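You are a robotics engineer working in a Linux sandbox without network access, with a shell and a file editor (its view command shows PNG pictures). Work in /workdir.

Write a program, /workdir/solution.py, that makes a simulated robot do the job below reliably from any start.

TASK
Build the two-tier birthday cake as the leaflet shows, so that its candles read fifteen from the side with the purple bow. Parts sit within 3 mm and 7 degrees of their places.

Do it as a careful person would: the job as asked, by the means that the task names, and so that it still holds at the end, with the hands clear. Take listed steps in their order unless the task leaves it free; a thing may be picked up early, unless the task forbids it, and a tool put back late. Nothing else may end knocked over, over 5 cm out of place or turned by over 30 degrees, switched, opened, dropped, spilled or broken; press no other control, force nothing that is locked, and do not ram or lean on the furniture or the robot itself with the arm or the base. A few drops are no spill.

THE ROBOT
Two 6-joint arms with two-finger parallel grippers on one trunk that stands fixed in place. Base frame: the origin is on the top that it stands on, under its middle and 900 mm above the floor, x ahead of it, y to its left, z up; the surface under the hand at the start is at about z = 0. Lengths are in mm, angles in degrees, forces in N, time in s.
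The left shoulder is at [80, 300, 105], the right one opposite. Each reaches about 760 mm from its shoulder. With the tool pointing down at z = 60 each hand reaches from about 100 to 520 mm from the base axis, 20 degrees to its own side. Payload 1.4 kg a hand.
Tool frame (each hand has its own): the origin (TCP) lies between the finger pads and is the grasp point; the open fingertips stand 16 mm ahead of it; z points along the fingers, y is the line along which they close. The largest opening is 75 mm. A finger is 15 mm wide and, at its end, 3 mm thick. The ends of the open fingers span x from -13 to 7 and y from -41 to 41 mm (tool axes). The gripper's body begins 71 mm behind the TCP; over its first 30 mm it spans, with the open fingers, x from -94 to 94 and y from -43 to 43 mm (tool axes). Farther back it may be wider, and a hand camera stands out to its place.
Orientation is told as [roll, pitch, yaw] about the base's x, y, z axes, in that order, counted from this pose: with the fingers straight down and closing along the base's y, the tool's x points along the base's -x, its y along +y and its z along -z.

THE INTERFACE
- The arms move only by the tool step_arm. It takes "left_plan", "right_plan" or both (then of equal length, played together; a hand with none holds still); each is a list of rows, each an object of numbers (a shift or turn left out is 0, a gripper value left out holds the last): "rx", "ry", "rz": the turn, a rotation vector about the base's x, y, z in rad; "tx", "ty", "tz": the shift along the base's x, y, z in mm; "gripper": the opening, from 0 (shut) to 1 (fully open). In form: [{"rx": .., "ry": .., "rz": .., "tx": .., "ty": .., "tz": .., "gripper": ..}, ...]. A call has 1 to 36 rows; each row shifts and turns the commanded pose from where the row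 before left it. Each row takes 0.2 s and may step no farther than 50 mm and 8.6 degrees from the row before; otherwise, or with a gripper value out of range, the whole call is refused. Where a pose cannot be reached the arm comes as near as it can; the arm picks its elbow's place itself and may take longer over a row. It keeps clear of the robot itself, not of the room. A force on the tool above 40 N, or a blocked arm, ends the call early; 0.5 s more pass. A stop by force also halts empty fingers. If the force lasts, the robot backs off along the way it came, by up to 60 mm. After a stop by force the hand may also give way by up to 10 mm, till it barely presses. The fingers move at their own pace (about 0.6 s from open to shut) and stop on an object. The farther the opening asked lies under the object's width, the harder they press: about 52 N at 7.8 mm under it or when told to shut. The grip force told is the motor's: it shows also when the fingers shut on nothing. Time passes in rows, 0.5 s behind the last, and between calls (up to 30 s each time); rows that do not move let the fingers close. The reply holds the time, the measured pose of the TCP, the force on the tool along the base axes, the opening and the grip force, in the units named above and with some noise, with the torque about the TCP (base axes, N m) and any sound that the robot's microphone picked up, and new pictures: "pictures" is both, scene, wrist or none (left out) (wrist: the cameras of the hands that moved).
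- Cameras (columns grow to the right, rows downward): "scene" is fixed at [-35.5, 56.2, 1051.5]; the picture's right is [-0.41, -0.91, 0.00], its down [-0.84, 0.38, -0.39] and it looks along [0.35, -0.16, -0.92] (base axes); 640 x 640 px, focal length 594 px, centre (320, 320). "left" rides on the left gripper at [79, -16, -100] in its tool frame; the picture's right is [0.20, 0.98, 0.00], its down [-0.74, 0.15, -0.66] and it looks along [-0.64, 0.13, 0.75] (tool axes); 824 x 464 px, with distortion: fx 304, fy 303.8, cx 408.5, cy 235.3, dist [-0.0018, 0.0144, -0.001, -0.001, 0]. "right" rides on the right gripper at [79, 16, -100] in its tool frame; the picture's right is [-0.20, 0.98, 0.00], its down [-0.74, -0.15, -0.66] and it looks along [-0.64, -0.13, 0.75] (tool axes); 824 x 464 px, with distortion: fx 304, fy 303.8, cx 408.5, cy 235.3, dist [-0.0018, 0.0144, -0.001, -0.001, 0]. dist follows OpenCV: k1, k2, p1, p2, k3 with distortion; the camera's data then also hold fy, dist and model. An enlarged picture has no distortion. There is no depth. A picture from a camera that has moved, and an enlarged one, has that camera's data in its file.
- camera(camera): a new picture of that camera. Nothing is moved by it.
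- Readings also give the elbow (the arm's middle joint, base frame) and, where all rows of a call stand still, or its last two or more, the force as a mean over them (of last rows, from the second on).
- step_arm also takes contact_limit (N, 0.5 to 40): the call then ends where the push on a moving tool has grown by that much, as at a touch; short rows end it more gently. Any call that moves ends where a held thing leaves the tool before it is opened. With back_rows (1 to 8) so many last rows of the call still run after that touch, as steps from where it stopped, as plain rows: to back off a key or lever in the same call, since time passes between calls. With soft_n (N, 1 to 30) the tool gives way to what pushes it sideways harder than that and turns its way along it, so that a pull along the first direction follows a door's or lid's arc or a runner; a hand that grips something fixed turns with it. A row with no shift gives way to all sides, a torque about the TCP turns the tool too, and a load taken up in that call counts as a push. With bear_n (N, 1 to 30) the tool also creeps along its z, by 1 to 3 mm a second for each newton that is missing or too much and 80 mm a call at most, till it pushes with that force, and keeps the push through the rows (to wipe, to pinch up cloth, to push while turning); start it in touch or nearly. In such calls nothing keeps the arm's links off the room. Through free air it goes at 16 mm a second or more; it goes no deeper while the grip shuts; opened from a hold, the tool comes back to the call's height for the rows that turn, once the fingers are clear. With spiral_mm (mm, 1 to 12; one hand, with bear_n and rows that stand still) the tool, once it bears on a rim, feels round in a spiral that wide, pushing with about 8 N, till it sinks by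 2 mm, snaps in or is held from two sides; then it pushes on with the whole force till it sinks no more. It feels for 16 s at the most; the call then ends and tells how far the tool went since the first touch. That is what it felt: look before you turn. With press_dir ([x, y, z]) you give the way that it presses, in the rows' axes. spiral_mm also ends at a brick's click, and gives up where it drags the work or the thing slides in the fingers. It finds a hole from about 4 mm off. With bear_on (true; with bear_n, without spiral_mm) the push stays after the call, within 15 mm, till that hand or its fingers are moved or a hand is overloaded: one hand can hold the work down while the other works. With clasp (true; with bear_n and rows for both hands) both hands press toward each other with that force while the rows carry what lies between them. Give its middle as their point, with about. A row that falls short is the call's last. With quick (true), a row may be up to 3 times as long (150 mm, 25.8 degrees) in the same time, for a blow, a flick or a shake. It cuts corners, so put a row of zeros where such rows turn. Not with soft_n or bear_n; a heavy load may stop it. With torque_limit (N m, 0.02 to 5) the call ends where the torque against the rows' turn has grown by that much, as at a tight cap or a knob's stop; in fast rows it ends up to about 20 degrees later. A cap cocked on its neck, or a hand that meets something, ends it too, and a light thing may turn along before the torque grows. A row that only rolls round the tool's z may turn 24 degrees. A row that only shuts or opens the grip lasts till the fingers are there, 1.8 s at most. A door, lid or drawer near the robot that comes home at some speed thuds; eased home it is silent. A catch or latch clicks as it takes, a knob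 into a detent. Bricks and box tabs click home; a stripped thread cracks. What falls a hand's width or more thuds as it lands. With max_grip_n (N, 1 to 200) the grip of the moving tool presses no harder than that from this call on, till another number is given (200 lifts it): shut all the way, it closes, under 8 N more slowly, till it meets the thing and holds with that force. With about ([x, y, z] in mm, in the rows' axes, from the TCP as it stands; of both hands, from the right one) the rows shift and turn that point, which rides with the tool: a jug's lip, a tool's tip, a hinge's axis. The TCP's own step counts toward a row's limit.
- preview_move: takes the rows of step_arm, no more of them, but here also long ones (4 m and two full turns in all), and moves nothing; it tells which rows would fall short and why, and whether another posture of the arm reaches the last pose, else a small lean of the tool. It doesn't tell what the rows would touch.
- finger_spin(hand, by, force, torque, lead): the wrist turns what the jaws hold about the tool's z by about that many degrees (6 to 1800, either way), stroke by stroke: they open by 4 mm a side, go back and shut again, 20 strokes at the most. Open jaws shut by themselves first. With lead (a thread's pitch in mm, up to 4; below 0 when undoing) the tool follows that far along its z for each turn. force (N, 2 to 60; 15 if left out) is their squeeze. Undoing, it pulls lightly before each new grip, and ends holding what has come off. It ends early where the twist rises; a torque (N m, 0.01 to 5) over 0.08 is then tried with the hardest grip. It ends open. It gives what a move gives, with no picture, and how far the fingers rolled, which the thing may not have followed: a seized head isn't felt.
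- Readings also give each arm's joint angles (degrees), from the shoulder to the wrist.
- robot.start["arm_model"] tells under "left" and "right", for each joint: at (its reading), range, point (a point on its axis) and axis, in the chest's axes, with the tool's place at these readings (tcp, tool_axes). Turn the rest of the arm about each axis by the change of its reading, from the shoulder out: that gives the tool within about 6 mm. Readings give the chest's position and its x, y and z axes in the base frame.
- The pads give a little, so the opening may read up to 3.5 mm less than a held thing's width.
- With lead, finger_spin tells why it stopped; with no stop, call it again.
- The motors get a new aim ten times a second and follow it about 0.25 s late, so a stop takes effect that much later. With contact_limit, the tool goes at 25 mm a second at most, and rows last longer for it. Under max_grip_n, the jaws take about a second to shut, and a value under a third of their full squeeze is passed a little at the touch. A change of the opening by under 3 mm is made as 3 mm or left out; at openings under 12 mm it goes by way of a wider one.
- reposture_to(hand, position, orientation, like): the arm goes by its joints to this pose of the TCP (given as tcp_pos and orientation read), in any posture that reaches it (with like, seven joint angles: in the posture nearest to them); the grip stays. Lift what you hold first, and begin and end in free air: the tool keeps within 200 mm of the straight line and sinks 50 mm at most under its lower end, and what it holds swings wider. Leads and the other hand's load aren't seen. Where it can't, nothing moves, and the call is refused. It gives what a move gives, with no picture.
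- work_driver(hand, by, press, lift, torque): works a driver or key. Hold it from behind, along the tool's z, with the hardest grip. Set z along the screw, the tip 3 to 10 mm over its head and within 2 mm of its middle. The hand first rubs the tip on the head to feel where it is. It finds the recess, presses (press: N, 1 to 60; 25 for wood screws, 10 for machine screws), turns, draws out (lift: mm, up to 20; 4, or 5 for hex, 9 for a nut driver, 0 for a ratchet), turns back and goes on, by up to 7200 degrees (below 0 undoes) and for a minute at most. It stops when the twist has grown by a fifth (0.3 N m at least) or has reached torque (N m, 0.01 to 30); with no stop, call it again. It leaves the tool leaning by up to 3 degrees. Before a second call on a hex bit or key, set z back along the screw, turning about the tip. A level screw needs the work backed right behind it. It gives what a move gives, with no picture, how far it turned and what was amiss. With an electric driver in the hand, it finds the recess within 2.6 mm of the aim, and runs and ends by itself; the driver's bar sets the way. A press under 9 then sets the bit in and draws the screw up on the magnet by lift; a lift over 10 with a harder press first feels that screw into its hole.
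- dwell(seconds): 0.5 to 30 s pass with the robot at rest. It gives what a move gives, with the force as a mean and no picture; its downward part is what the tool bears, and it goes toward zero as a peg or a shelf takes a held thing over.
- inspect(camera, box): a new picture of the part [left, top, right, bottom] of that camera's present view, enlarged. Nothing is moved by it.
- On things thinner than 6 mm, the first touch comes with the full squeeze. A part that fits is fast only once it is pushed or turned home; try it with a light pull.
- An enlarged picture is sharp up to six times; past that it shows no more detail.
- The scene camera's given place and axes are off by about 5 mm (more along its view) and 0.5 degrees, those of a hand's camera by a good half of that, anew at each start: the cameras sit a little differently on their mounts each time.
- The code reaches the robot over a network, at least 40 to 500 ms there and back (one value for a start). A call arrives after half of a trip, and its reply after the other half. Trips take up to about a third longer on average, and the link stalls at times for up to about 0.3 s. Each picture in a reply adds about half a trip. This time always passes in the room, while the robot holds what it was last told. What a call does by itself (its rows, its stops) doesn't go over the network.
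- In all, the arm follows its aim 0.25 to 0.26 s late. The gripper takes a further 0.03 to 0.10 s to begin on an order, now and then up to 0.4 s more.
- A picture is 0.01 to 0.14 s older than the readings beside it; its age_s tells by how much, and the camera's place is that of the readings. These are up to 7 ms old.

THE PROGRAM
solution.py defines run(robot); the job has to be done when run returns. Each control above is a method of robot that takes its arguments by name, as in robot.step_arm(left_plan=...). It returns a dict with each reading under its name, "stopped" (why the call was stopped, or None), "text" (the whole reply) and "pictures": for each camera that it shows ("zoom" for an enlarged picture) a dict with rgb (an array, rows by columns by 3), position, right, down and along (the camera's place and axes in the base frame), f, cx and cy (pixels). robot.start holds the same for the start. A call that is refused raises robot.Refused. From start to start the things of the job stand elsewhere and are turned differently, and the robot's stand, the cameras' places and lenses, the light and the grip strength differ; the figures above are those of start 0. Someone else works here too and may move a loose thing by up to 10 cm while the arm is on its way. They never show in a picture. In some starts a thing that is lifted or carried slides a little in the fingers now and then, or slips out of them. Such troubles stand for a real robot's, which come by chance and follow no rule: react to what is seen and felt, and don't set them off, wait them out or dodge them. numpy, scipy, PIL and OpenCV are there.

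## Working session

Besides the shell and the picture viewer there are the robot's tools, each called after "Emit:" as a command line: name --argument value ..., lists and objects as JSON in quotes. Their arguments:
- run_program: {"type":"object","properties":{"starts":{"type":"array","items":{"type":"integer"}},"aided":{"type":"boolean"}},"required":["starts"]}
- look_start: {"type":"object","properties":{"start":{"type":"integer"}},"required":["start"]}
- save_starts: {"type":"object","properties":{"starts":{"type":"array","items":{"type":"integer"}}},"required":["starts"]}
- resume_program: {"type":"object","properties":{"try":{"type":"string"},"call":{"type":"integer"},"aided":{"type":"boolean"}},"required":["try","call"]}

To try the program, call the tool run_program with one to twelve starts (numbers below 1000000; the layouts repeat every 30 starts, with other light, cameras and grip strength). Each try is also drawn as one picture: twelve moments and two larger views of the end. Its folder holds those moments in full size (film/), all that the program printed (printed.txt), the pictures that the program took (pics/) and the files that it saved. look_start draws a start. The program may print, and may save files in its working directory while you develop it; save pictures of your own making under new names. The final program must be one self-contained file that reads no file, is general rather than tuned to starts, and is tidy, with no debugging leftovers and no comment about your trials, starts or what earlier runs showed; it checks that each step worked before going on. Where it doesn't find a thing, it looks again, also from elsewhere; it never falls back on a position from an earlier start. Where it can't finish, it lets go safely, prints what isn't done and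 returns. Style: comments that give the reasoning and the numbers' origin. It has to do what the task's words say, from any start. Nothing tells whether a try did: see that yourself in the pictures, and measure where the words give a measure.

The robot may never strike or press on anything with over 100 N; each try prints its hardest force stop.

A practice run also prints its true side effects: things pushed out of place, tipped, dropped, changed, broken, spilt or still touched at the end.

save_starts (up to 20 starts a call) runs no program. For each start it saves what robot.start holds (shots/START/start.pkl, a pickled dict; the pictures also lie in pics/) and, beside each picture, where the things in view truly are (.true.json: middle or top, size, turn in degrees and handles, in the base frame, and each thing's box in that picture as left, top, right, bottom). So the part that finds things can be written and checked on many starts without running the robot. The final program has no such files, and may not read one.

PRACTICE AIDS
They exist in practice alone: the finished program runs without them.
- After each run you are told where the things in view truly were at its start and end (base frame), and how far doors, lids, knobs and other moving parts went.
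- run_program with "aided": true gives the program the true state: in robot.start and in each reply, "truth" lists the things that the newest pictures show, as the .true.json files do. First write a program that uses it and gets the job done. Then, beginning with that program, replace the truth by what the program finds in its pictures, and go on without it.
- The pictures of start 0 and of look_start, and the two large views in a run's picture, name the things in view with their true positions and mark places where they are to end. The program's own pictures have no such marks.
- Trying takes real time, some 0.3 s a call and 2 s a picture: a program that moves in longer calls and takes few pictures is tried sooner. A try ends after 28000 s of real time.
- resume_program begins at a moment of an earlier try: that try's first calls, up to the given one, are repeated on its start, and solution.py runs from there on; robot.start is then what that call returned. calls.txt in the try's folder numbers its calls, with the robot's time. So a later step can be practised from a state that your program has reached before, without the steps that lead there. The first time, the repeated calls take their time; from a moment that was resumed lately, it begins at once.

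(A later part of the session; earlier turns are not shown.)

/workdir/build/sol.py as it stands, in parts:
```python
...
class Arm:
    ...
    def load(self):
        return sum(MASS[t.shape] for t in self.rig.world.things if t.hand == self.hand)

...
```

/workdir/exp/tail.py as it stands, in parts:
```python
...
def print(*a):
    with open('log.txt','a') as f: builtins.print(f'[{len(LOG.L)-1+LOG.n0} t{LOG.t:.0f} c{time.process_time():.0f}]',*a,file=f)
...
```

Emit:
run_program --starts '[240,243,247,248,250,253,257,260,262,264,267,269]' --aided true

```text
start 240: the program ran to its end; ended at 989 s after 540 calls; force stops 0; side effects: none; picture: runs/053_start240/film.png
truly, at the start (base frame, mm): large pink cake middle [272.0, -93.0, 40.0], turned -89.0 degrees; white cake pillar middle [551.0, 284.0, 57.0], turned -131.0 degrees; white cake pillar middle [569.0, 174.0, 47.0], turned -32.0 degrees; white cake pillar middle [561.0, 84.0, 18.0], turned -80.0 degrees; white cake pillar middle [329.0, 113.0, 57.0], turned -135.0 degrees; red rose pick middle [416.0, 313.0, 21.0], turned -92.0 degrees; red rose pick middle [426.0, 209.0, 21.0], turned 84.0 degrees; yellow rose pick middle [492.0, 58.0, 11.0], turned 77.0 degrees; yellow rose pick middle [438.0, -5.0, 11.0], turned 163.0 degrees; small pink cake middle [335.0, -387.0, 73.0], turned -91.0 degrees; purple one candle middle [191.0, -321.0, 44.0], turned -91.0 degrees; gold crown topper middle [114.0, -428.0, 14.0], turned -47.0 degrees; water bottle cap middle [382.0, 362.0, 7.0], turned -90.0 degrees; dark trimmings board middle [418.0, 205.0, 22.0], turned -90.0 degrees; leaflet middle [548.0, -170.0, 133.0], turned -90.0 degrees; dark tier board middle [290.0, -407.0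, 15.0], turned -91.0 degrees
truly, at the end (base frame, mm): large pink cake middle [276.0, -92.0, 40.0], turned -89.0 degrees; white cake pillar middle [244.0, -124.0, 95.0], turned 170.0 degrees; white cake pillar middle [308.0, -123.0, 95.0], turned -81.0 degrees; white cake pillar middle [307.0, -59.0, 95.0], turned -134.0 degrees; red rose pick middle [274.0, -13.0, 80.0], turned 97.0 degrees; red rose pick middle [277.0, -170.0, 80.0], turned 78.0 degrees; yellow rose pick middle [492.0, 58.0, 11.0], turned 77.0 degrees; small pink cake middle [335.0, -387.0, 73.0], turned -91.0 degrees; purple one candle middle [191.0, -321.0, 44.0], turned -91.0 degrees; purple five candle middle [190.0, -396.0, 44.0], turned -91.0 degrees; gold crown topper middle [114.0, -428.0, 14.0], turned -47.0 degrees; dark trimmings board middle [418.0, 205.0, 22.0], turned -90.0 degrees; leaflet middle [549.0, -170.0, 133.0], turned -90.0 degrees; water bottle cap middle [382.0, 362.0, 7.0], turned -90.0 degrees; water bottle middle [678.0, 254.0, 106.0], turned -98.0 degrees
()
  File "solution.py", line 2637, in build
    self.fill(places)
    ~~~~~~~~~^^^^^^^^
  File "solution.py", line 2782, in fill2
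    if time.time()>WALL: checkpoint(self);raise TimeoutError('wall cap')
                                          ^^^^^^^^^^^^^^^^^^^^^^^^^^^^^^
TimeoutError: wall cap

 | setbacks 5

start 243: the program ran to its end; ended at 885 s after 554 calls; force stops 0; side effects: none; picture: runs/053_start243/film.png
truly, at the start (base frame, mm): large pink cake middle [203.0, -19.0, 40.0], turned 0.0 degrees; white cake pillar middle [203.0, 194.0, 12.0], turned 92.0 degrees; white cake pillar middle [510.0, 334.0, 57.0], turned -137.0 degrees; white cake pillar middle [521.0, 230.0, 57.0], turned 122.0 degrees; white cake pillar middle [319.0, 224.0, 57.0], turned -110.0 degrees; red rose pick middle [427.0, 241.0, 32.0], turned 178.0 degrees; yellow rose pick middle [558.0, 143.0, 17.0], turned -28.0 degrees; yellow rose pick middle [406.0, 334.0, 21.0], turned 126.0 degrees; small pink cake middle [333.0, -321.0, 73.0], turned -89.0 degrees; purple one candle middle [186.0, -259.0, 44.0], turned -89.0 degrees; purple five candle middle [188.0, -334.0, 44.0], turned -89.0 degrees; gold crown topper middle [153.0, -467.0, 45.0], turned 124.0 degrees; dark trimmings board middle [418.0, 255.0, 22.0], turned -90.0 degrees; water bottle cap middle [382.0, 412.0, 7.0], turned -90.0 degrees; dark tier board middle [288.0, -342.0, 15.0], turned -89.0 degrees; leaflet middle [554.0, -113.0, 133.0], turned -91.0 degrees
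truly, at the end (base frame, mm): large pink cake middle [203.0, -19.0, 40.0], turned 0.0 degrees; white cake pillar middle [171.0, -52.0, 95.0], turned -83.0 degrees; white cake pillar middle [171.0, 13.0, 95.0], turned 178.0 degrees; white cake pillar middle [234.0, -51.0, 95.0], turned 63.0 degrees; white cake pillar middle [235.0, 12.0, 95.0], turned -141.0 degrees; red rose pick middle [124.0, -20.0, 80.0], turned 157.0 degrees; red rose pick middle [281.0, -20.0, 80.0], turned -176.0 degrees; yellow rose pick middle [203.0, -98.0, 80.0], turned -119.0 degrees; yellow rose pick middle [203.0, 59.0, 80.0], turned 73.0 degrees; small pink cake middle [203.0, -20.0, 185.0], turned 0.0 degrees; purple one candle middle [186.0, -259.0, 44.0], turned -89.0 degrees; purple five candle middle [188.0, -334.0, 44.0], turned -89.0 degrees; dark tier board middle [288.0, -342.0, 15.0], turned -89.0 degrees; water bottle cap middle [382.0, 412.0, 7.0], turned -90.0 degrees; leaflet middle [554.0, -113.0, 133.0], turned -91.0 degrees; dark trimmings board middle [418.0, 255.0, 22.0], turned -90.0 degrees
()
  File "solution.py", line 2637, in build
    self.fill(places)
    ~~~~~~~~~^^^^^^^^
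  File "solution.py", line 2782, in fill2
    if time.time()>WALL: checkpoint(self);raise TimeoutError('wall cap')
                                          ^^^^^^^^^^^^^^^^^^^^^^^^^^^^^^
TimeoutError: wall cap

 | setbacks 2

start 247: the program ran to its end; ended at 1152 s after 557 calls; force stops 0; side effects: none; picture: runs/053_start247/film.png
truly, at the start (base frame, mm): large pink cake middle [274.0, -170.0, 40.0], turned 88.0 degrees; white cake pillar middle [425.0, 123.0, 57.0], turned 72.0 degrees; white cake pillar middle [552.0, 114.0, 57.0], turned -10.0 degrees; white cake pillar middle [267.0, 186.0, 47.0], turned -145.0 degrees; white cake pillar middle [546.0, 27.0, 57.0], turned -54.0 degrees; red rose pick middle [615.0, 109.0, 15.0], turned -141.0 degrees; red rose pick middle [437.0, 182.0, 34.0], turned -163.0 degrees; yellow rose pick middle [253.0, 70.0, 11.0], turned -3.0 degrees; yellow rose pick middle [420.0, 4.0, 22.0], turned 13.0 degrees; small pink cake middle [312.0, -430.0, 73.0], turned -88.0 degrees; purple one candle middle [165.0, -370.0, 44.0], turned -88.0 degrees; purple five candle middle [167.0, -445.0, 44.0], turned -88.0 degrees; gold crown topper middle [231.0, -571.0, 45.0], turned -40.0 degrees; water bottle cap middle [382.0, 312.0, 7.0], turned -90.0 degrees; leaflet middle [526.0, -237.0, 133.0], turned -90.0 degrees; dark trimmings board middle [418.0, 155.0, 22.0], turned -90.0 degrees
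truly, at the end (base frame, mm): large pink cake middle [276.0, -169.0, 40.0], turned 88.0 degrees; white cake pillar middle [307.0, -202.0, 95.0], turned 18.0 degrees; white cake pillar middle [308.0, -138.0, 95.0], turned -54.0 degrees; white cake pillar middle [243.0, -200.0, 95.0], turned -130.0 degrees; white cake pillar middle [244.0, -136.0, 95.0], turned 1.0 degrees; red rose pick middle [274.0, -248.0, 80.0], turned -5.0 degrees; red rose pick middle [278.0, -90.0, 80.0], turned -129.0 degrees; yellow rose pick middle [354.0, -172.0, 80.0], turned -128.0 degrees; yellow rose pick middle [197.0, -167.0, 80.0], turned 42.0 degrees; small pink cake middle [312.0, -430.0, 73.0], turned -88.0 degrees; purple one candle middle [165.0, -370.0, 44.0], turned -88.0 degrees; purple five candle middle [167.0, -445.0, 44.0], turned -88.0 degrees; gold crown topper middle [231.0, -571.0, 45.0], turned -40.0 degrees; dark tier board middle [267.0, -451.0, 15.0], turned -88.0 degrees; leaflet middle [526.0, -237.0, 133.0], turned -90.0 degrees; dark trimmings board middle [418.0, 155.0, 22.0], turned -90.0 degrees
()
  File "solution.py", line 2637, in build
    self.fill(places)
    ~~~~~~~~~^^^^^^^^
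  File "solution.py", line 2782, in fill2
    if time.time()>WALL: checkpoint(self);raise TimeoutError('wall cap')
                                          ^^^^^^^^^^^^^^^^^^^^^^^^^^^^^^
TimeoutError: wall cap

 | setbacks 0

start 248: the program ran to its end; ended at 954 s after 506 calls; force stops 0; side effects: none; picture: runs/053_start248/film.png
truly, at the start (base frame, mm): large pink cake middle [240.0, 28.0, 40.0], turned -93.0 degrees; white cake pillar middle [521.0, 455.0, 57.0], turned 125.0 degrees; white cake pillar middle [393.0, 392.0, 57.0], turned 83.0 degrees; white cake pillar middle [541.0, 327.0, 57.0], turned -66.0 degrees; white cake pillar middle [449.0, 222.0, 57.0], turned -178.0 degrees; red rose pick middle [523.0, 180.0, 11.0], turned -164.0 degrees; red rose pick middle [301.0, 168.0, 22.0], turned 142.0 degrees; yellow rose pick middle [277.0, 366.0, 17.0], turned -128.0 degrees; yellow rose pick middle [308.0, 452.0, 25.0], turned 8.0 degrees; small pink cake middle [338.0, -225.0, 73.0], turned -90.0 degrees; purple one candle middle [193.0, -161.0, 44.0], turned -90.0 degrees; purple five candle middle [193.0, -235.0, 44.0], turned -90.0 degrees; gold crown topper middle [245.0, -369.0, 45.0], turned 30.0 degrees; dark trimmings board middle [421.0, 340.0, 22.0], turned -90.0 degrees; dark tier board middle [293.0, -245.0, 15.0], turned -90.0 degrees; water bottle cap middle [382.0, 512.0, 7.0], turned -90.0 degrees
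truly, at the end (base frame, mm): large pink cake middle [241.0, 27.0, 40.0], turned -93.0 degrees; white cake pillar middle [211.0, 61.0, 95.0], turned 59.0 degrees; white cake pillar middle [271.0, -7.0, 95.0], turned -126.0 degrees; white cake pillar middle [274.0, 57.0, 95.0], turned 173.0 degrees; red rose pick middle [245.0, 106.0, 80.0], turned 76.0 degrees; yellow rose pick middle [162.0, 32.0, 80.0], turned -144.0 degrees; yellow rose pick middle [320.0, 23.0, 80.0], turned -164.0 degrees; small pink cake middle [241.0, 26.0, 185.0], turned -93.0 degrees; purple one candle middle [193.0, -160.0, 44.0], turned -90.0 degrees; purple five candle middle [193.0, -235.0, 44.0], turned -90.0 degrees; gold crown topper middle [241.0, 27.0, 231.0], turned 167.0 degrees; leaflet middle [549.0, -50.0, 133.0], turned -91.0 degrees; dark tier board middle [293.0, -245.0, 15.0], turned -90.0 degrees; dark trimmings board middle [421.0, 340.0, 22.0], turned -90.0 degrees
()
  File "solution.py", line 2637, in build
    self.fill(places)
    ~~~~~~~~~^^^^^^^^
  File "solution.py", line 2782, in fill2
    if time.time()>WALL: checkpoint(self);raise TimeoutError('wall cap')
                                          ^^^^^^^^^^^^^^^^^^^^^^^^^^^^^^
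TimeoutError: wall cap

 | setbacks 0

start 250: the program ran to its end; ended at 1016 s after 499 calls; force stops 0; side effects: none; picture: runs/053_start250/film.png
truly, at the start (base frame, mm): large pink cake middle [283.0, -143.0, 40.0], turned -91.0 degrees; white cake pillar middle [322.0, 282.0, 57.0], turned -163.0 degrees; white cake pillar middle [426.0, 272.0, 21.0], turned 6.0 degrees; white cake pillar middle [284.0, 265.0, 20.0], turned -46.0 degrees; white cake pillar middle [388.0, 78.0, 57.0], turned -44.0 degrees; red rose pick middle [571.0, 302.0, 11.0], turned 61.0 degrees; red rose pick middle [317.0, 210.0, 34.0], turned 175.0 degrees; yellow rose pick middle [439.0, 315.0, 15.0], turned -160.0 degrees; yellow rose pick middle [661.0, 126.0, 22.0], turned -72.0 degrees; small pink cake middle [335.0, -439.0, 73.0], turned -90.0 degrees; purple one candle middle [190.0, -373.0, 44.0], turned -90.0 degrees; gold crown topper middle [163.0, -526.0, 45.0], turned -157.0 degrees; water bottle cap middle [381.0, 315.0, 7.0], turned -87.0 degrees; leaflet middle [548.0, -220.0, 133.0], turned -90.0 degrees; dark trimmings board middle [418.0, 155.0, 22.0], turned -90.0 degrees; dark tier board middle [290.0, -458.0, 15.0], turned -90.0 degrees
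truly, at the end (base frame, mm): large pink cake middle [284.0, -144.0, 40.0], turned -91.0 degrees; white cake pillar middle [251.0, -175.0, 95.0], turned 165.0 degrees; white cake pillar middle [252.0, -112.0, 95.0], turned -62.0 degrees; white cake pillar middle [316.0, -112.0, 95.0], turned 5.0 degrees; white cake pillar middle [315.0, -176.0, 95.0], turned 15.0 degrees; red rose pick middle [284.0, -65.0, 80.0], turned 51.0 degrees; red rose pick middle [282.0, -223.0, 80.0], turned 179.0 degrees; yellow rose pick middle [362.0, -145.0, 80.0], turned -35.0 degrees; yellow rose pick middle [205.0, -143.0, 80.0], turned -177.0 degrees; small pink cake middle [335.0, -439.0, 73.0], turned -90.0 degrees; purple one candle middle [190.0, -373.0, 44.0], turned -90.0 degrees; purple five candle middle [190.0, -448.0, 44.0], turned -90.0 degrees; gold crown topper middle [163.0, -526.0, 45.0], turned -157.0 degrees; dark trimmings board middle [418.0, 153.0, 22.0], turned -90.0 degrees; dark tier board middle [290.0, -458.0, 15.0], turned -90.0 degrees; leaflet middle [548.0, -220.0, 133.0], turned -90.0 degrees
()
  File "solution.py", line 2637, in build
    self.fill(places)
    ~~~~~~~~~^^^^^^^^
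  File "solution.py", line 2782, in fill2
    if time.time()>WALL: checkpoint(self);raise TimeoutError('wall cap')
                                          ^^^^^^^^^^^^^^^^^^^^^^^^^^^^^^
TimeoutError: wall cap

 | setbacks 1

start 253: the program ran to its end; ended at 950 s after 439 calls; force stops 0; side effects: none; picture: runs/053_start253/film.png
truly, at the start (base frame, mm): large pink cake middle [303.0, -39.0, 40.0], turned -95.0 degrees; white cake pillar middle [419.0, 352.0, 57.0], turned 78.0 degrees; white cake pillar middle [438.0, 70.0, 12.0], turned 0.0 degrees; white cake pillar middle [535.0, 303.0, 57.0], turned 27.0 degrees; white cake pillar middle [514.0, 150.0, 57.0], turned -30.0 degrees; red rose pick middle [436.0, 261.0, 21.0], turned -176.0 degrees; red rose pick middle [301.0, 316.0, 21.0], turned -59.0 degrees; yellow rose pick middle [310.0, 191.0, 32.0], turned 60.0 degrees; yellow rose pick middle [389.0, 36.0, 17.0], turned 157.0 degrees; small pink cake middle [335.0, -349.0, 73.0], turned -88.0 degrees; purple one candle middle [187.0, -291.0, 44.0], turned -88.0 degrees; gold crown topper middle [165.0, -434.0, 45.0], turned 106.0 degrees; dark trimmings board middle [418.0, 255.0, 22.0], turned -90.0 degrees; water bottle cap middle [382.0, 412.0, 7.0], turned -90.0 degrees; dark tier board middle [290.0, -371.0, 15.0], turned -88.0 degrees; leaflet middle [548.0, -120.0, 133.0], turned -90.0 degrees
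truly, at the end (base frame, mm): large pink cake middle [303.0, -39.0, 40.0], turned -95.0 degrees; white cake pillar middle [332.0, -74.0, 95.0], turned 110.0 degrees; white cake pillar middle [268.0, -69.0, 95.0], turned -147.0 degrees; white cake pillar middle [337.0, -11.0, 95.0], turned 10.0 degrees; white cake pillar middle [274.0, -5.0, 95.0], turned 3.0 degrees; red rose pick middle [296.0, -117.0, 80.0], turned -78.0 degrees; red rose pick middle [310.0, 39.0, 80.0], turned -10.0 degrees; yellow rose pick middle [224.0, -33.0, 80.0], turned 48.0 degrees; yellow rose pick middle [452.0, 53.0, 16.0], turned 6.0 degrees; small pink cake middle [335.0, -349.0, 73.0], turned -88.0 degrees; purple one candle middle [187.0, -291.0, 44.0], turned -88.0 degrees; gold crown topper middle [165.0, -434.0, 45.0], turned 106.0 degrees; dark tier board middle [290.0, -371.0, 15.0], turned -88.0 degrees; leaflet middle [558.0, -113.0, 133.0], turned -91.0 degrees; dark trimmings board middle [418.0, 255.0, 22.0], turned -90.0 degrees; water bottle cap middle [382.0, 412.0, 7.0], turned -90.0 degrees
()
  File "solution.py", line 2637, in build
    self.fill(places)
    ~~~~~~~~~^^^^^^^^
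  File "solution.py", line 2782, in fill2
    if time.time()>WALL: checkpoint(self);raise TimeoutError('wall cap')
                                          ^^^^^^^^^^^^^^^^^^^^^^^^^^^^^^
TimeoutError: wall cap

 | setbacks 2

start 257: the program ran to its end; ended at 999 s after 560 calls; force stops 0; side effects: none; picture: runs/053_start257/film.png
truly, at the start (base frame, mm): large pink cake middle [213.0, -51.0, 40.0], turned -178.0 degrees; white cake pillar middle [541.0, 144.0, 57.0], turned -11.0 degrees; white cake pillar middle [414.0, 288.0, 57.0], turned -179.0 degrees; white cake pillar middle [291.0, 336.0, 57.0], turned -76.0 degrees; white cake pillar middle [538.0, 286.0, 57.0], turned -5.0 degrees; red rose pick middle [451.0, -4.0, 11.0], turned 40.0 degrees; red rose pick middle [576.0, 379.0, 22.0], turned 21.0 degrees; yellow rose pick middle [429.0, 67.0, 22.0], turned 128.0 degrees; yellow rose pick middle [272.0, 175.0, 17.0], turned 116.0 degrees; small pink cake middle [333.0, -347.0, 73.0], turned -91.0 degrees; purple one candle middle [189.0, -279.0, 44.0], turned -91.0 degrees; purple five candle middle [187.0, -354.0, 44.0], turned -91.0 degrees; gold crown topper middle [169.0, -475.0, 45.0], turned 92.0 degrees; dark trimmings board middle [418.0, 255.0, 22.0], turned -90.0 degrees; water bottle cap middle [382.0, 412.0, 7.0], turned -90.0 degrees; dark tier board middle [287.0, -366.0, 15.0], turned -91.0 degrees
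truly, at the end (base frame, mm): large pink cake middle [213.0, -52.0, 40.0], turned -178.0 degrees; white cake pillar middle [182.0, -84.0, 95.0], turned -68.0 degrees; white cake pillar middle [244.0, -18.0, 95.0], turned 154.0 degrees; white cake pillar middle [246.0, -82.0, 95.0], turned -133.0 degrees; white cake pillar middle [180.0, -20.0, 95.0], turned -32.0 degrees; red rose pick middle [291.0, -49.0, 80.0], turned -39.0 degrees; red rose pick middle [134.0, -54.0, 80.0], turned -77.0 degrees; yellow rose pick middle [211.0, 27.0, 80.0], turned 119.0 degrees; yellow rose pick middle [215.0, -130.0, 80.0], turned 45.0 degrees; small pink cake middle [333.0, -347.0, 73.0], turned -91.0 degrees; purple one candle middle [189.0, -279.0, 44.0], turned -91.0 degrees; purple five candle middle [187.0, -354.0, 44.0], turned -91.0 degrees; gold crown topper middle [169.0, -475.0, 45.0], turned 92.0 degrees; leaflet middle [555.0, -114.0, 133.0], turned -91.0 degrees; dark trimmings board middle [418.0, 255.0, 22.0], turned -90.0 degrees; dark tier board middle [287.0, -366.0, 15.0], turned -91.0 degrees
()
  File "solution.py", line 2637, in build
    self.fill(places)
    ~~~~~~~~~^^^^^^^^
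  File "solution.py", line 2782, in fill2
    if time.time()>WALL: checkpoint(self);raise TimeoutError('wall cap')
                                          ^^^^^^^^^^^^^^^^^^^^^^^^^^^^^^
TimeoutError: wall cap

 | setbacks 1

start 260: the program ran to its end; ended at 1018 s after 545 calls; force stops 0; side effects: none; picture: runs/053_start260/film.png
truly, at the start (base frame, mm): large pink cake middle [272.0, -149.0, 40.0], turned 95.0 degrees; white cake pillar middle [387.0, -37.0, 12.0], turned 36.0 degrees; white cake pillar middle [530.0, 209.0, 57.0], turned -13.0 degrees; white cake pillar middle [296.0, 197.0, 57.0], turned -142.0 degrees; white cake pillar middle [412.0, 179.0, 57.0], turned -130.0 degrees; red rose pick middle [502.0, 3.0, 22.0], turned -87.0 degrees; red rose pick middle [210.0, 20.0, 22.0], turned -146.0 degrees; yellow rose pick middle [229.0, 66.0, 11.0], turned -175.0 degrees; yellow rose pick middle [434.0, 45.0, 25.0], turned 63.0 degrees; small pink cake middle [332.0, -411.0, 73.0], turned -88.0 degrees; purple one candle middle [184.0, -353.0, 44.0], turned -88.0 degrees; gold crown topper middle [118.0, -560.0, 14.0], turned 2.0 degrees; water bottle cap middle [382.0, 312.0, 7.0], turned -90.0 degrees; leaflet middle [558.0, -237.0, 133.0], turned -90.0 degrees; dark trimmings board middle [418.0, 155.0, 22.0], turned -90.0 degrees; dark tier board middle [288.0, -433.0, 15.0], turned -88.0 degrees
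truly, at the end (base frame, mm): large pink cake middle [273.0, -149.0, 40.0], turned 95.0 degrees; white cake pillar middle [238.0, -119.0, 95.0], turned -34.0 degrees; white cake pillar middle [301.0, -114.0, 95.0], turned 2.0 degrees; white cake pillar middle [243.0, -183.0, 95.0], turned -101.0 degrees; white cake pillar middle [307.0, -178.0, 95.0], turned -98.0 degrees; red rose pick middle [502.0, 3.0, 22.0], turned -87.0 degrees; red rose pick middle [279.0, -228.0, 80.0], turned 27.0 degrees; yellow rose pick middle [351.0, -142.0, 80.0], turned 49.0 degrees; yellow rose pick middle [194.0, -155.0, 80.0], turned -122.0 degrees; small pink cake middle [332.0, -411.0, 73.0], turned -88.0 degrees; purple one candle middle [184.0, -353.0, 44.0], turned -88.0 degrees; purple five candle middle [187.0, -428.0, 44.0], turned -88.0 degrees; gold crown topper middle [118.0, -560.0, 14.0], turned 2.0 degrees; dark tier board middle [288.0, -433.0, 15.0], turned -88.0 degrees; leaflet middle [558.0, -237.0, 133.0], turned -90.0 degrees; dark trimmings board middle [418.0, 155.0, 22.0], turned -90.0 degrees
()
  File "solution.py", line 2637, in build
    self.fill(places)
    ~~~~~~~~~^^^^^^^^
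  File "solution.py", line 2782, in fill2
    if time.time()>WALL: checkpoint(self);raise TimeoutError('wall cap')
                                          ^^^^^^^^^^^^^^^^^^^^^^^^^^^^^^
TimeoutError: wall cap

 | setbacks 1

start 262: the program ran to its end; ended at 1295 s after 706 calls; force stops 2, the hardest at 40 N; side effects: cake top tier broken; picture: runs/053_start262/film.png
truly, at the start (base frame, mm): large pink cake middle [255.0, -159.0, 40.0], turned -93.0 degrees; white cake pillar middle [292.0, 194.0, 57.0], turned -9.0 degrees; white cake pillar middle [466.0, 335.0, 12.0], turned -179.0 degrees; white cake pillar middle [303.0, 248.0, 57.0], turned -179.0 degrees; white cake pillar middle [307.0, 70.0, 57.0], turned 73.0 degrees; red rose pick middle [285.0, 23.0, 17.0], turned 121.0 degrees; red rose pick middle [399.0, 74.0, 32.0], turned 92.0 degrees; yellow rose pick middle [271.0, 114.0, 17.0], turned 30.0 degrees; yellow rose pick middle [516.0, 165.0, 32.0], turned 44.0 degrees; small pink cake middle [338.0, -425.0, 73.0], turned -90.0 degrees; purple one candle middle [193.0, -361.0, 44.0], turned -90.0 degrees; purple five candle middle [193.0, -435.0, 44.0], turned -90.0 degrees; gold crown topper middle [168.0, -565.0, 45.0], turned 146.0 degrees; water bottle cap middle [382.0, 312.0, 7.0], turned -90.0 degrees; dark trimmings board middle [418.0, 155.0, 22.0], turned -90.0 degrees; leaflet middle [557.0, -207.0, 133.0], turned -90.0 degrees
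truly, at the end (base frame, mm): large pink cake middle [252.0, -160.0, 40.0], turned -92.0 degrees; white cake pillar middle [283.0, -194.0, 95.0], turned -41.0 degrees; white cake pillar middle [221.0, -127.0, 95.0], turned 113.0 degrees; red rose pick middle [250.0, -239.0, 80.0], turned 120.0 degrees; red rose pick middle [255.0, -82.0, 80.0], turned 11.0 degrees; yellow rose pick middle [331.0, -163.0, 80.0], turned 160.0 degrees; yellow rose pick middle [174.0, -158.0, 80.0], turned -62.0 degrees; small pink cake middle [252.0, -160.0, 185.0], turned -95.0 degrees; purple five candle middle [193.0, -435.0, 44.0], turned -90.0 degrees; gold crown topper middle [168.0, -565.0, 45.0], turned 146.0 degrees; water bottle middle [678.0, 204.0, 106.0], turned -98.0 degrees; water bottle cap middle [382.0, 312.0, 7.0], turned -90.0 degrees; dark tier board middle [293.0, -445.0, 15.0], turned -90.0 degrees; dark trimmings board middle [418.0, 155.0, 22.0], turned -90.0 degrees; clear cake dome middle [922.0, 118.0, 49.0], turned -90.0 degrees; chocolate cake middle [922.0, 118.0, 34.0], turned -90.0 degrees
()
  File "solution.py", line 2637, in build
    self.fill(places)
    ~~~~~~~~~^^^^^^^^
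  File "solution.py", line 2782, in fill2
    if time.time()>WALL: checkpoint(self);raise TimeoutError('wall cap')
                                          ^^^^^^^^^^^^^^^^^^^^^^^^^^^^^^
TimeoutError: wall cap

 | setbacks 6

start 264: the program ran to its end; ended at 915 s after 525 calls; force stops 0; side effects: cake rose on the floor; picture: runs/053_start264/film.png
truly, at the start (base frame, mm): large pink cake middle [250.0, -147.0, 40.0], turned -88.0 degrees; white cake pillar middle [440.0, 245.0, 57.0], turned -3.0 degrees; white cake pillar middle [554.0, 225.0, 57.0], turned -92.0 degrees; white cake pillar middle [418.0, 62.0, 57.0], turned 47.0 degrees; white cake pillar middle [510.0, 83.0, 57.0], turned -146.0 degrees; red rose pick middle [534.0, 98.0, 32.0], turned 134.0 degrees; red rose pick middle [277.0, -38.0, 28.0], turned -86.0 degrees; yellow rose pick middle [157.0, 164.0, 15.0], turned -159.0 degrees; yellow rose pick middle [448.0, 73.0, 32.0], turned -79.0 degrees; small pink cake middle [322.0, -441.0, 73.0], turned -83.0 degrees; purple one candle middle [171.0, -395.0, 44.0], turned -83.0 degrees; purple five candle middle [180.0, -469.0, 44.0], turned -83.0 degrees; gold crown topper middle [337.0, -319.0, 20.0], turned 12.0 degrees; water bottle cap middle [382.0, 312.0, 7.0], turned -90.0 degrees; leaflet middle [555.0, -214.0, 133.0], turned -92.0 degrees; dark trimmings board middle [418.0, 155.0, 22.0], turned -90.0 degrees
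truly, at the end (base frame, mm): large pink cake middle [250.0, -147.0, 40.0], turned -88.0 degrees; white cake pillar middle [282.0, -178.0, 95.0], turned 33.0 degrees; white cake pillar middle [216.0, -117.0, 95.0], turned -158.0 degrees; white cake pillar middle [219.0, -181.0, 95.0], turned 72.0 degrees; white cake pillar middle [280.0, -114.0, 95.0], turned 177.0 degrees; red rose pick middle [310.0, -21.0, 22.0], turned -63.0 degrees; yellow rose pick middle [328.0, -144.0, 80.0], turned 163.0 degrees; yellow rose pick middle [171.0, -150.0, 80.0], turned 90.0 degrees; small pink cake middle [322.0, -441.0, 73.0], turned -83.0 degrees; purple one candle middle [171.0, -395.0, 44.0], turned -83.0 degrees; purple five candle middle [180.0, -469.0, 44.0], turned -83.0 degrees; gold crown topper middle [337.0, -319.0, 20.0], turned 12.0 degrees; dark tier board middle [280.0, -466.0, 15.0], turned -83.0 degrees; leaflet middle [555.0, -214.0, 133.0], turned -92.0 degrees; water bottle cap middle [382.0, 312.0, 7.0], turned -90.0 degrees; dark trimmings board middle [418.0, 155.0, 22.0], turned -90.0 degrees
[525 t911 c123] Not done: red rose, red rose, small cake, crown, candle 1, candle 5. | setbacks 25

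start 267: the program ran to its end; ended at 972 s after 599 calls; force stops 0; side effects: none; picture: runs/053_start267/film.png
truly, at the start (base frame, mm): large pink cake middle [259.0, -166.0, 40.0], turned -94.0 degrees; white cake pillar middle [539.0, 16.0, 47.0], turned 172.0 degrees; white cake pillar middle [312.0, 246.0, 57.0], turned 88.0 degrees; white cake pillar middle [392.0, 119.0, 57.0], turned 151.0 degrees; red rose pick middle [403.0, 205.0, 21.0], turned 75.0 degrees; yellow rose pick middle [522.0, 121.0, 32.0], turned 40.0 degrees; yellow rose pick middle [582.0, 394.0, 11.0], turned 171.0 degrees; small pink cake middle [335.0, -424.0, 73.0], turned -92.0 degrees; purple one candle middle [192.0, -356.0, 44.0], turned -92.0 degrees; purple five candle middle [190.0, -431.0, 44.0], turned -92.0 degrees; gold crown topper middle [128.0, -514.0, 19.0], turned 84.0 degrees; water bottle cap middle [382.0, 312.0, 7.0], turned -90.0 degrees; leaflet middle [549.0, -226.0, 133.0], turned -91.0 degrees; dark trimmings board middle [418.0, 155.0, 22.0], turned -90.0 degrees; dark tier board middle [290.0, -443.0, 15.0], turned -92.0 degrees; water bottle middle [678.0, 204.0, 106.0], turned -98.0 degrees
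truly, at the end (base frame, mm): large pink cake middle [259.0, -166.0, 40.0], turned -94.0 degrees; white cake pillar middle [225.0, -195.0, 95.0], turned 152.0 degrees; white cake pillar middle [230.0, -132.0, 95.0], turned -113.0 degrees; white cake pillar middle [294.0, -136.0, 95.0], turned 94.0 degrees; white cake pillar middle [289.0, -200.0, 95.0], turned 103.0 degrees; red rose pick middle [253.0, -244.0, 80.0], turned -127.0 degrees; yellow rose pick middle [337.0, -171.0, 80.0], turned 85.0 degrees; yellow rose pick middle [180.0, -161.0, 80.0], turned -94.0 degrees; small pink cake middle [260.0, -165.0, 185.0], turned -93.0 degrees; purple one candle middle [192.0, -356.0, 44.0], turned -92.0 degrees; purple five candle middle [190.0, -431.0, 44.0], turned -92.0 degrees; gold crown topper middle [259.0, -165.0, 231.0], turned -20.0 degrees; leaflet middle [549.0, -226.0, 133.0], turned -91.0 degrees; dark tier board middle [290.0, -443.0, 15.0], turned -92.0 degrees; dark trimmings board middle [418.0, 155.0, 22.0], turned -90.0 degrees
()
  File "solution.py", line 2637, in build
    self.fill(places)
    ~~~~~~~~~^^^^^^^^
  File "solution.py", line 2782, in fill2
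    if time.time()>WALL: checkpoint(self);raise TimeoutError('wall cap')
                                          ^^^^^^^^^^^^^^^^^^^^^^^^^^^^^^
TimeoutError: wall cap

 | setbacks 4

start 269: the program ran to its end; ended at 1047 s after 540 calls; force stops 0; side effects: none; picture: runs/053_start269/film.png
truly, at the start (base frame, mm): large pink cake middle [231.0, -54.0, 40.0], turned 81.0 degrees; white cake pillar middle [538.0, 326.0, 57.0], turned 75.0 degrees; white cake pillar middle [430.0, 174.0, 57.0], turned -131.0 degrees; white cake pillar middle [270.0, 125.0, 47.0], turned 25.0 degrees; white cake pillar middle [326.0, 294.0, 57.0], turned -33.0 degrees; red rose pick middle [431.0, 252.0, 32.0], turned 160.0 degrees; red rose pick middle [345.0, -7.0, 15.0], turned 153.0 degrees; yellow rose pick middle [682.0, 149.0, 11.0], turned 29.0 degrees; small pink cake middle [335.0, -342.0, 73.0], turned -90.0 degrees; purple one candle middle [190.0, -278.0, 44.0], turned -90.0 degrees; purple five candle middle [190.0, -353.0, 44.0], turned -90.0 degrees; gold crown topper middle [310.0, -470.0, 45.0], turned -12.0 degrees; dark trimmings board middle [418.0, 255.0, 22.0], turned -90.0 degrees; water bottle cap middle [382.0, 412.0, 7.0], turned -90.0 degrees; dark tier board middle [290.0, -363.0, 15.0], turned -90.0 degrees; leaflet middle [554.0, -140.0, 133.0], turned -88.0 degrees
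truly, at the end (base frame, mm): large pink cake middle [232.0, -54.0, 40.0], turned 80.0 degrees; white cake pillar middle [205.0, -17.0, 95.0], turned -156.0 degrees; white cake pillar middle [194.0, -80.0, 95.0], turned 107.0 degrees; white cake pillar middle [269.0, -28.0, 95.0], turned -110.0 degrees; red rose pick middle [218.0, -131.0, 80.0], turned 10.0 degrees; red rose pick middle [245.0, 23.0, 80.0], turned -79.0 degrees; yellow rose pick middle [309.0, -67.0, 80.0], turned 38.0 degrees; yellow rose pick middle [154.0, -40.0, 80.0], turned -142.0 degrees; small pink cake middle [231.0, -54.0, 185.0], turned 80.0 degrees; purple one candle middle [190.0, -278.0, 44.0], turned -90.0 degrees; purple five candle middle [190.0, -353.0, 44.0], turned -90.0 degrees; gold crown topper middle [310.0, -470.0, 45.0], turned -12.0 degrees; leaflet middle [554.0, -140.0, 133.0], turned -88.0 degrees; dark tier board middle [290.0, -363.0, 15.0], turned -90.0 degrees; dark trimmings board middle [418.0, 255.0, 22.0], turned -90.0 degrees
()
  File "solution.py", line 2637, in build
    self.fill(places)
    ~~~~~~~~~^^^^^^^^
  File "solution.py", line 2782, in fill2
    if time.time()>WALL: checkpoint(self);raise TimeoutError('wall cap')
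                                          ^^^^^^^^^^^^^^^^^^^^^^^^^^^^^^
TimeoutError: wall cap

 | setbacks 1
```

```bash
cd /workdir; for d in runs/053_*; do echo "== $d $(stat -c '%w' $d/log.txt | cut -c12-19) $(stat -c '%y' $d/log.txt | cut -c12-19) $(grep -o '^\[[0-9]* t[0-9]* c[0-9]*' $d/log.txt | tail -1)"; grep SETBACK $d/log.txt | cut -c1-150 | head -12; done
```

```text
== runs/053_start240 22:36:24 23:19:11 [540 t989 c138
[455 t790 c114] SETBACK the yellow rose is not as it was
[476 t831 c119] SETBACK no grip suits the yellow rose
[492 t872 c122] SETBACK no grip suits the yellow rose
[523 t944 c132] SETBACK no grip suits the yellow rose
[540 t989 c138] SETBACK no clear route for the right arm
== runs/053_start243 22:39:33 23:19:49 [554 t885 c130
[244 t442 c98] SETBACK no clear route for the left arm
[250 t452 c100] SETBACK the left arm stopped: out of reach
== runs/053_start247 22:40:14 23:24:52 [557 t1151 c112
== runs/053_start248 22:39:05 23:20:07 [506 t953 c103
== runs/053_start250 22:36:31 23:20:11 [499 t1015 c104
[198 t445 c70] SETBACK the fingers missed the pillar
== runs/053_start253 22:34:28 23:20:02 [439 t950 c127
[266 t577 c105] SETBACK no clear route for the right arm
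[338 t747 c120] SETBACK no clear route for the right arm
== runs/053_start257 22:39:55 23:22:33 [560 t999 c135
[477 t864 c126] SETBACK the fingers missed the red rose
== runs/053_start260 22:39:23 23:20:54 [545 t1017 c126
[205 t425 c79] SETBACK the right arm stopped: stopped in row 6 (right hand): the held thing left the tool; the commanded pose is now the measured one
== runs/053_start262 22:39:41 23:29:03 [706 t1295 c128
[252 t475 c82] SETBACK the left arm stopped: out of reach
[256 t479 c82] SETBACK the left arm stopped: out of reach
[453 t796 c104] SETBACK the left arm stopped: out of reach
[566 t980 c114] SETBACK the small cake is not seen in its place
[598 t1050 c118] SETBACK the right arm stopped: stopped in row 19 (right hand): the force on the tool passed its limit at 40 N (the readings are from 
[681 t1241 c126] SETBACK the left arm stopped: stopped in row 29 (left hand): the force on the tool passed its limit at 40 N (the readings are from af
== runs/053_start264 22:40:03 23:14:58 [525 t911 c123
[355 t720 c104] SETBACK no clear route for the right arm
[359 t720 c105] SETBACK no clear route for the right arm
[363 t720 c105] SETBACK no clear route for the right arm
[370 t734 c106] SETBACK no clear route for the right arm
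[379 t749 c106] SETBACK no clear route for the right arm
[383 t749 c107] SETBACK no clear route for the right arm
[387 t749 c107] SETBACK no clear route for the right arm
[391 t749 c107] SETBACK no clear route for the right arm
[395 t749 c108] SETBACK no clear route for the right arm
[399 t749 c108] SETBACK no clear route for the right arm
[403 t749 c109] SETBACK no clear route for the right arm
[410 t771 c109] SETBACK no clear route for the right arm
== runs/053_start267 22:35:35 23:21:10 [599 t972 c107
[171 t352 c71] SETBACK the right arm stopped: out of reach
[279 t484 c79] SETBACK the left arm would pass a joint's limit
[305 t518 c80] SETBACK the right arm stopped: out of reach
[312 t528 c81] SETBACK no clear route for the right arm
== runs/053_start269 22:40:28 23:21:53 [540 t1046 c130
[396 t825 c119] SETBACK the yellow rose sits otherwise in the fingers than was planned for
```

```bash
cd /workdir; sl(){ grep -v "  see" runs/053_start$1/log.txt | awk -v A=$2 -v B=$3 '{n=substr($1,2)+0; if(n>=A&&n<=B)print}' | cut -c1-190; }; echo 262; sl 262 500 706; echo 264; sl 264 300 372
```

```text
262
[503 t871 c108] gauge r doubt 1.94 (0s)
[503 t871 c108] let go [ 0.8  1.9 -0.5] [-1.4, 3.0, 3.3]
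[509 t877 c108] sits red rose True [ 0.3  0.1 -2. ] tilt 0.2 
[509 t877 c108] sits red rose True [ 0.3  0.1 -2. ] tilt 0.2 
[509 t877 c108] sits red rose True [ 0.3  0.1 -2. ] tilt 0.2 
[509 t877 c108] checkpoint 509
[509 t877 c109] plan_pick small cake right cost 4.1 w12 z86 lean 30 at None from [ 338. -426.   23.] tilt 1 (1s)
[523 t896 c109] shut_gently (8.0, 27.9) (0s)
[526 t898 c110] gauge pw (0s)
[526 t898 c110] plan_held small cake right cost 1.1 w8 z89 lean 30 at None (0s)
[530 t908 c110] change_side True (0s)
[532 t910 c111] gauge pw doubt 0.57 (1s)
[534 t918 c111] change_side True (0s)
[536 t921 c112] gauge pw doubt 0.50 (1s)
[540 t927 c112] gauge pw doubt 0.37 (1s)
[545 t935 c112] poke (array([0.1, 0. , 0.1]), [-1.9, 0.0, -5.2]) (0s)
[547 t938 c113] gauge pw doubt 0.37 (0s)
[547 t938 c113] let go [-0.1  0.1  9.2] [-0.3, 0.1, -4.4]
[566 t980 c114] SETBACK the small cake is not seen in its place
[566 t980 c114] the small cake is not seen in its place
[582 t1017 c117] find_missing [] (2s)
[598 t1050 c118] SETBACK the right arm stopped: stopped in row 19 (right hand): the force on the tool passed its limit at 40 N (the readings are from after the stop); the commanded pose is n
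[602 t1060 c122] find_missing [] (4s)
[602 t1060 c122] seek everywhere
[611 t1087 c123] find_missing [] (0s)
[681 t1241 c126] SETBACK the left arm stopped: stopped in row 29 (left hand): the force on the tool passed its limit at 40 N (the readings are from after the stop); the commanded pose is now
[706 t1295 c128] find_missing [] (2s)
[706 t1295 c128] seek small cake (14s)
[706 t1295 c128] checkpoint 706
[706 t1295 c128] Traceback (most recent call last):
264
[303 t641 c100] refind 0.16 (3s)
[303 t641 c100] gauge FAIL (3s)
[308 t652 c100] shut (31.1, 24.3) (0s)
[313 t658 c100] gauge gy (0s)
[313 t658 c101] plan_held yellow rose right cost 4.5 w33 z44 lean 29 at None (0s)
[317 t669 c101] change_side True (0s)
[319 t671 c101] gauge gy doubt 0.43 (0s)
[323 t676 c101] gauge gy doubt 0.38 (0s)
[332 t688 c102] poke (array([ -0.8,   0.1, -11.7]), [-2.6, 1.2, 0.8]) (0s)
[341 t700 c102] gauge y doubt 1.94 (0s)
[343 t702 c102] let go [5.3 7.6 4.7] [-4.3, -1.5, 3.2]
[349 t710 c102] sits yellow rose True [ 0.1  0.2 -1.5] tilt 0.2 
[349 t710 c102] sits yellow rose True [ 0.1  0.2 -1.5] tilt 0.2 
[349 t710 c102] sits yellow rose True [ 0.1  0.2 -1.5] tilt 0.2 
[349 t710 c102] checkpoint 349
[349 t710 c104] plan_pick red rose left cost 9.7 w30 z25 lean 160 at None from [521.  88.  49.] tilt 137 (2s)
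[352 t720 c104] refused right [ 45.  -8. 100.  85.   1.   7.] 1 is at the shoulder); short by 29.0 mm and 2.0 degrees; another posture of the 
[353 t720 c104] refused right [ 47.  -8. 101.  85.   2.   4.] 1 is at the shoulder); short by 24.0 mm and 3.0 degrees; another posture of the 
[354 t720 c104] refused right [ 45.  -8. 100.  85.   0.   6.] 1 is at the shoulder); short by 30.0 mm and 2.0 degrees; another posture of the 
[355 t720 c104] refused right [ 46.  -8. 101.  85.  -0.   5.] 1 is at the shoulder); short by 25.0 mm and 3.0 degrees; another posture of the 
[355 t720 c104] SETBACK no clear route for the right arm
[356 t720 c104] refused right [ 45.  -8. 100.  85.  -1.   6.] 1 is at the shoulder); short by 27.0 mm and 3.0 degrees; another posture of the 
[357 t720 c105] refused right [ 45.  -8. 101.  84.   1.   7.] 1 is at the shoulder); short by 27.0 mm and 2.0 degrees; another posture of the 
[358 t720 c105] refused right [ 46.  -9. 100.  85.   1.   6.] 1 is at the shoulder); short by 27.0 mm and 2.0 degrees; another posture of the 
[359 t720 c105] refused right [ 46.  -8. 101.  85.  -0.   5.] 1 is at the shoulder); short by 21.0 mm and 4.0 degrees; another posture of the 
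[359 t720 c105] SETBACK no clear route for the right arm
[360 t720 c105] refused right [ 46.  -8. 101.  84.   2.   5.] 1 is at the shoulder); short by 25.0 mm and 2.0 degrees; another posture of the 
[361 t720 c105] refused right [ 46.  -8. 100.  85.   1.   5.] 1 is at the shoulder); short by 29.0 mm and 2.0 degrees; another posture of the 
[362 t720 c105] refused right [ 46.  -7. 101.  85.   0.   5.] 1 is at the shoulder); short by 24.0 mm and 4.0 degrees; another posture of the 
[363 t720 c105] refused right [ 46.  -8. 101.  85.   0.   4.] 1 is at the shoulder); short by 24.0 mm and 3.0 degrees; another posture of the 
[363 t720 c105] SETBACK no clear route for the right arm
[367 t734 c105] refused right [ 44.  -9. 101.  85.   2.   6.] 1 is at the shoulder); short by 21.0 mm and 3.0 degrees; another posture of the 
[368 t734 c105] refused right [ 46.  -8. 100.  84.   1.   5.] 1 is at the shoulder); short by 27.0 mm and 2.0 degrees; another posture of the 
[369 t734 c105] refused right [46. -8. 99. 85. -0.  8.] 1 is at the shoulder); short by 31.0 mm and 2.0 degrees; another posture of the 
[370 t734 c106] refused right [ 46.  -8. 100.  84.   1.   5.] 1 is at the shoulder); short by 27.0 mm and 2.0 degrees; another posture of the 
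[370 t734 c106] SETBACK no clear route for the right arm
```

```bash
cd /workdir; for s in 240 243 247 248 250 253 257 260 262 264 267 269; do echo $s $(grep -E "checkpoint" runs/053_start$s/log.txt | awk '{printf "%s ", $2}'); done; sl(){ grep -v "  see" runs/053_start$1/log.txt | awk -v A=$2 -v B=$3 '{n=substr($1,2)+0; if(n>=A&&n<=B)print}' | cut -c1-170; }; echo 247; sl 247 440 560
```

```text
240 t187 t266 t322 t365 t453 t578 t666 t770 t831 t872 t944 t989 time.time()>WALL:
243 t185 t268 t310 t358 t434 t442 t454 t509 t611 t663 t781 t885 time.time()>WALL:
247 t219 t314 t387 t461 t530 t622 t804 t866 t1007 t1151 time.time()>WALL:
248 t198 t284 t344 t401 t462 t521 t666 t732 t800 t887 t953 time.time()>WALL:
250 t194 t283 t348 t426 t506 t584 t650 t778 t864 t1015 time.time()>WALL:
253 t224 t316 t377 t437 t542 t690 t747 t878 t950 time.time()>WALL:
257 t190 t276 t334 t386 t435 t557 t630 t780 t869 t999 time.time()>WALL:
260 t200 t285 t347 t398 t494 t599 t706 t855 t1017 time.time()>WALL:
262 t184 t262 t323 t380 t446 t532 t662 t724 t797 t877 t1295 time.time()>WALL:
264 t215 t307 t379 t438 t528 t592 t710 t783 t818 t825 t833 t840 t847 t854 t862 t869 t873 t880
267 t174 t265 t322 t375 t417 t467 t490 t600 t748 t832 t903 t972 time.time()>WALL:
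269 t232 t324 t379 t450 t513 t573 t750 t827 t877 t934 t978 t1046 time.time()>WALL:
247
[441 t939 c104] gauge r (0s)
[445 t948 c104] gauge gr (0s)
[445 t948 c104] plan_held red rose right cost 2.8 w33 z45 lean 44 at None (0s)
[450 t964 c105] change_side True (0s)
[452 t966 c105] gauge gr doubt 1.22 (0s)
[454 t969 c105] change_side True (0s)
[456 t972 c105] gauge gr doubt 0.82 (0s)
[458 t980 c106] change_side True (0s)
[460 t983 c106] gauge gr doubt 0.36 (0s)
[464 t988 c106] gauge gr doubt 0.50 (0s)
[467 t992 c106] poke (array([-0.3,  0.3, -6. ]), [-1.6, -2.4, -0.2]) (0s)
[473 t999 c106] gauge r doubt 1.89 (0s)
[473 t999 c106] let go [ 0.7  1.3 -1.3] [-2.3, -0.6, 3.0]
[479 t1007 c107] sits red rose True [ 0.3  0.5 -1. ] tilt 0.6 
[479 t1007 c107] sits red rose True [ 0.3  0.5 -1. ] tilt 0.6 
[479 t1007 c107] sits red rose True [ 0.3  0.5 -1. ] tilt 0.6 
[479 t1007 c107] checkpoint 479
[479 t1007 c108] plan_pick red rose left cost 12.3 w5 z15 lean 70 at None from [631.  92.  16.] tilt 89 (1s)
[491 t1032 c108] shut (4.2, 23.9) (0s)
[494 t1036 c108] gauge r (0s)
[495 t1037 c108] gauge r (0s)
[495 t1037 c109] plan_held red rose right cost 7.3 w30 z44 lean 40 at [404.  87. 158.] (1s)
[502 t1062 c109] gauge r (0s)
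[505 t1066 c109] gauge r (0s)
[508 t1071 c109] shut (30.3, 20.8) (0s)
[513 t1077 c110] gauge r (0s)
[517 t1086 c110] gauge gr (0s)
[517 t1086 c110] plan_held red rose right cost 4.4 w32 z40 lean 42 at None (0s)
[521 t1100 c110] change_side True (0s)
[523 t1103 c111] gauge gr doubt 1.45 (0s)
[525 t1107 c111] change_side True (0s)
[527 t1110 c111] gauge gr doubt 1.29 (0s)
[529 t1113 c111] change_side True (0s)
[531 t1116 c111] gauge gr doubt 1.03 (0s)
[535 t1121 c112] gauge gr doubt 0.92 (0s)
[537 t1125 c112] change_side True (0s)
[539 t1128 c112] gauge gr doubt 0.71 (0s)
[545 t1136 c112] poke (array([-2.1,  1. , -6.5]), [-0.3, 1.0, -0.2]) (0s)
[551 t1143 c112] gauge r doubt 1.94 (0s)
[551 t1143 c112] let go [ 0.2  0.8 -0.8] [0.1, -1.2, 3.5]
[557 t1151 c112] sits red rose True [ 0.7 -0.  -2.1] tilt 0.7 
[557 t1151 c112] sits red rose True [ 0.7 -0.  -2.1] tilt 0.7 
[557 t1151 c112] sits red rose True [ 0.7 -0.  -2.1] tilt 0.7 
[557 t1151 c112] checkpoint 557
[557 t1151 c112] Traceback (most recent call last):
```

```bash
cd /workdir; python3 - <<'E'
import pickle,numpy as np
def show(run,a,b,text=False):
    L=pickle.load(open(f'runs/{run}/log.pkl','rb'))
    for i in range(a,b+1):
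        n,k,r=L[i];h='right' if 'right_plan' in k else 'left' if 'left_plan' in k else k.get('hand','right')
        rows=k.get(h+'_plan',[]);g=[round(x['gripper']*75,1) for x in rows if 'gripper' in x]
        print(i,n[:7],h[0],len(rows),g,{a:b for a,b in k.items() if not a.endswith('plan')},r.get('time'),r.get(h+'_gripper_width'),r.get(h+'_finger_force'),r.get(h+'_joint angles'),r['stopped'] or '', r['text'][:500] if text and n!='step_arm' else '')
show('053_start262',516,526)
show('053_start264',343,353,True)
for s in (243,248,267,269):
    L=pickle.load(open(f'runs/053_start{s}/log.pkl','rb'))
    idx=[i for i,(n,k,r) in enumerate(L) if k.get('max_grip_n')==10]
    for i in idx: print(s,[(L[j][2]['time'],L[j][2]['right_gripper_width'],L[j][2]['right_finger_force']) for j in range(i-1,i+4) if 'time' in L[j][2]])
E
```

```text
516 preview r 2 [] {} None None None None  
517 step_ar r 3 [26.0] {} 889.1 26.2 0.0 [-32.2, 3.1, 0.0, 105.8, 65.3, 61.5, -77.0]  
518 step_ar r 2 [] {} 890.1 26.2 0.1 [-32.3, 3.0, 0.0, 105.9, 65.0, 61.0, -77.8]  
519 step_ar r 2 [] {} 891.2 26.2 0.0 [-32.3, 2.8, 0.0, 105.9, 65.0, 60.9, -77.4]  
520 step_ar r 3 [12.4] {'max_grip_n': 200} 892.6 12.5 0.3 [-32.4, 2.4, 0.0, 105.9, 64.9, 60.9, -77.3]  
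521 step_ar r 1 [0.0] {'max_grip_n': 10} 893.6 10.9 10.1 [-32.3, 2.4, 0.0, 106.0, 64.9, 60.9, -77.1]  
522 step_ar r 1 [] {'max_grip_n': 6} 894.5 10.2 7.4 [-32.3, 2.4, 0.0, 106.0, 64.9, 60.9, -77.0]  
523 step_ar r 1 [] {'max_grip_n': 1} 895.9 8.0 27.9 [-32.4, 2.3, 0.0, 106.0, 64.9, 60.9, -76.8]  
524 preview r 3 [] {} None None None None  
525 step_ar r 4 [] {} 897.4 6.7 20.7 [-32.2, 1.8, 0.0, 100.7, 70.4, 60.9, -76.4]  
526 step_ar r 1 [] {'pictures': 'wrist'} 898.2 6.4 19.2 [-32.2, 1.8, 0.0, 100.1, 71.1, 60.9, -76.4]  
343 step_ar r 2 [] {} 702.5 31.1 23.2 [47.9, -18.0, 0.0, 123.6, 67.0, 89.4, -5.3]  
344 step_ar r 2 [] {} 703.8 31.0 23.0 [47.9, -11.5, 0.0, 118.8, 72.0, 89.5, -5.1]  
345 step_ar r 2 [40.0] {} 705.5 40.0 0.0 [47.8, -11.5, 0.0, 117.0, 72.5, 89.5, -5.1]  
346 preview r 4 [] {} None None None None  every row is in reach
347 step_ar r 5 [] {} 707.8 40.0 0.0 [46.6, -7.8, 0.0, 101.3, 86.9, 89.5, -5.9]  
348 step_ar l 1 [] {'pictures': 'wrist'} 709.0 9.5 0.0 [37.1, 24.4, 0.0, 105.9, -0.9, 10.9, 85.0]  
349 step_ar r 1 [] {'pictures': 'wrist'} 710.4 40.0 0.1 [46.7, -7.8, 0.0, 101.2, 87.1, 89.5, -5.9]  
350 preview l 31 [] {} None None None None  every row is in reach
351 step_ar l 32 [] {} 720.4 9.5 0.2 [-34.6, -30.3, 0.0, 80.5, 74.7, 90.2, 0.3]  
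352 preview r 23 [] {} None None None None  right hand would fall short: row 1 (row 1: joint 4 at its end (1 is at the shoulder); short by 29.0 mm and 2.0 degrees; another posture of the arm reaches the last pose)
353 preview r 31 [] {} None None None None  right hand would fall short: row 1 (row 1: joint 4 at its end (1 is at the shoulder); short by 24.0 mm and 3.0 degrees; another posture of the arm reaches the last pose)
243 [(792.7, 13.0, 0.0), (793.8, 11.2, 8.4), (794.6, 10.4, 6.1), (795.4, 10.4, 4.3), (800.0, 19.1, 0.1)]
243 [(801.4, 12.2, 0.5), (802.9, 10.1, 6.5), (803.8, 10.1, 5.7), (804.5, 9.7, 4.6)]
248 [(816.1, 12.8, 0.1), (817.5, 11.0, 8.5), (818.6, 10.3, 5.6), (819.7, 10.1, 4.4), (824.8, 19.1, 0.0)]
248 [(826.5, 12.1, 0.0), (828.5, 10.3, 5.1), (829.6, 9.9, 4.4), (830.7, 9.9, 4.9)]
267 [(847.0, 12.0, 0.0), (848.6, 10.1, 9.0), (849.4, 9.7, 7.4), (850.2, 9.7, 5.4)]
269 [(949.9, 12.2, 0.1), (951.7, 10.3, 5.9), (952.8, 10.0, 4.8), (953.9, 10.0, 5.1)]
269 [(995.1, 11.9, 0.0), (996.6, 10.0, 6.5), (997.7, 10.0, 4.3), (998.7, 9.7, 4.2)]
```

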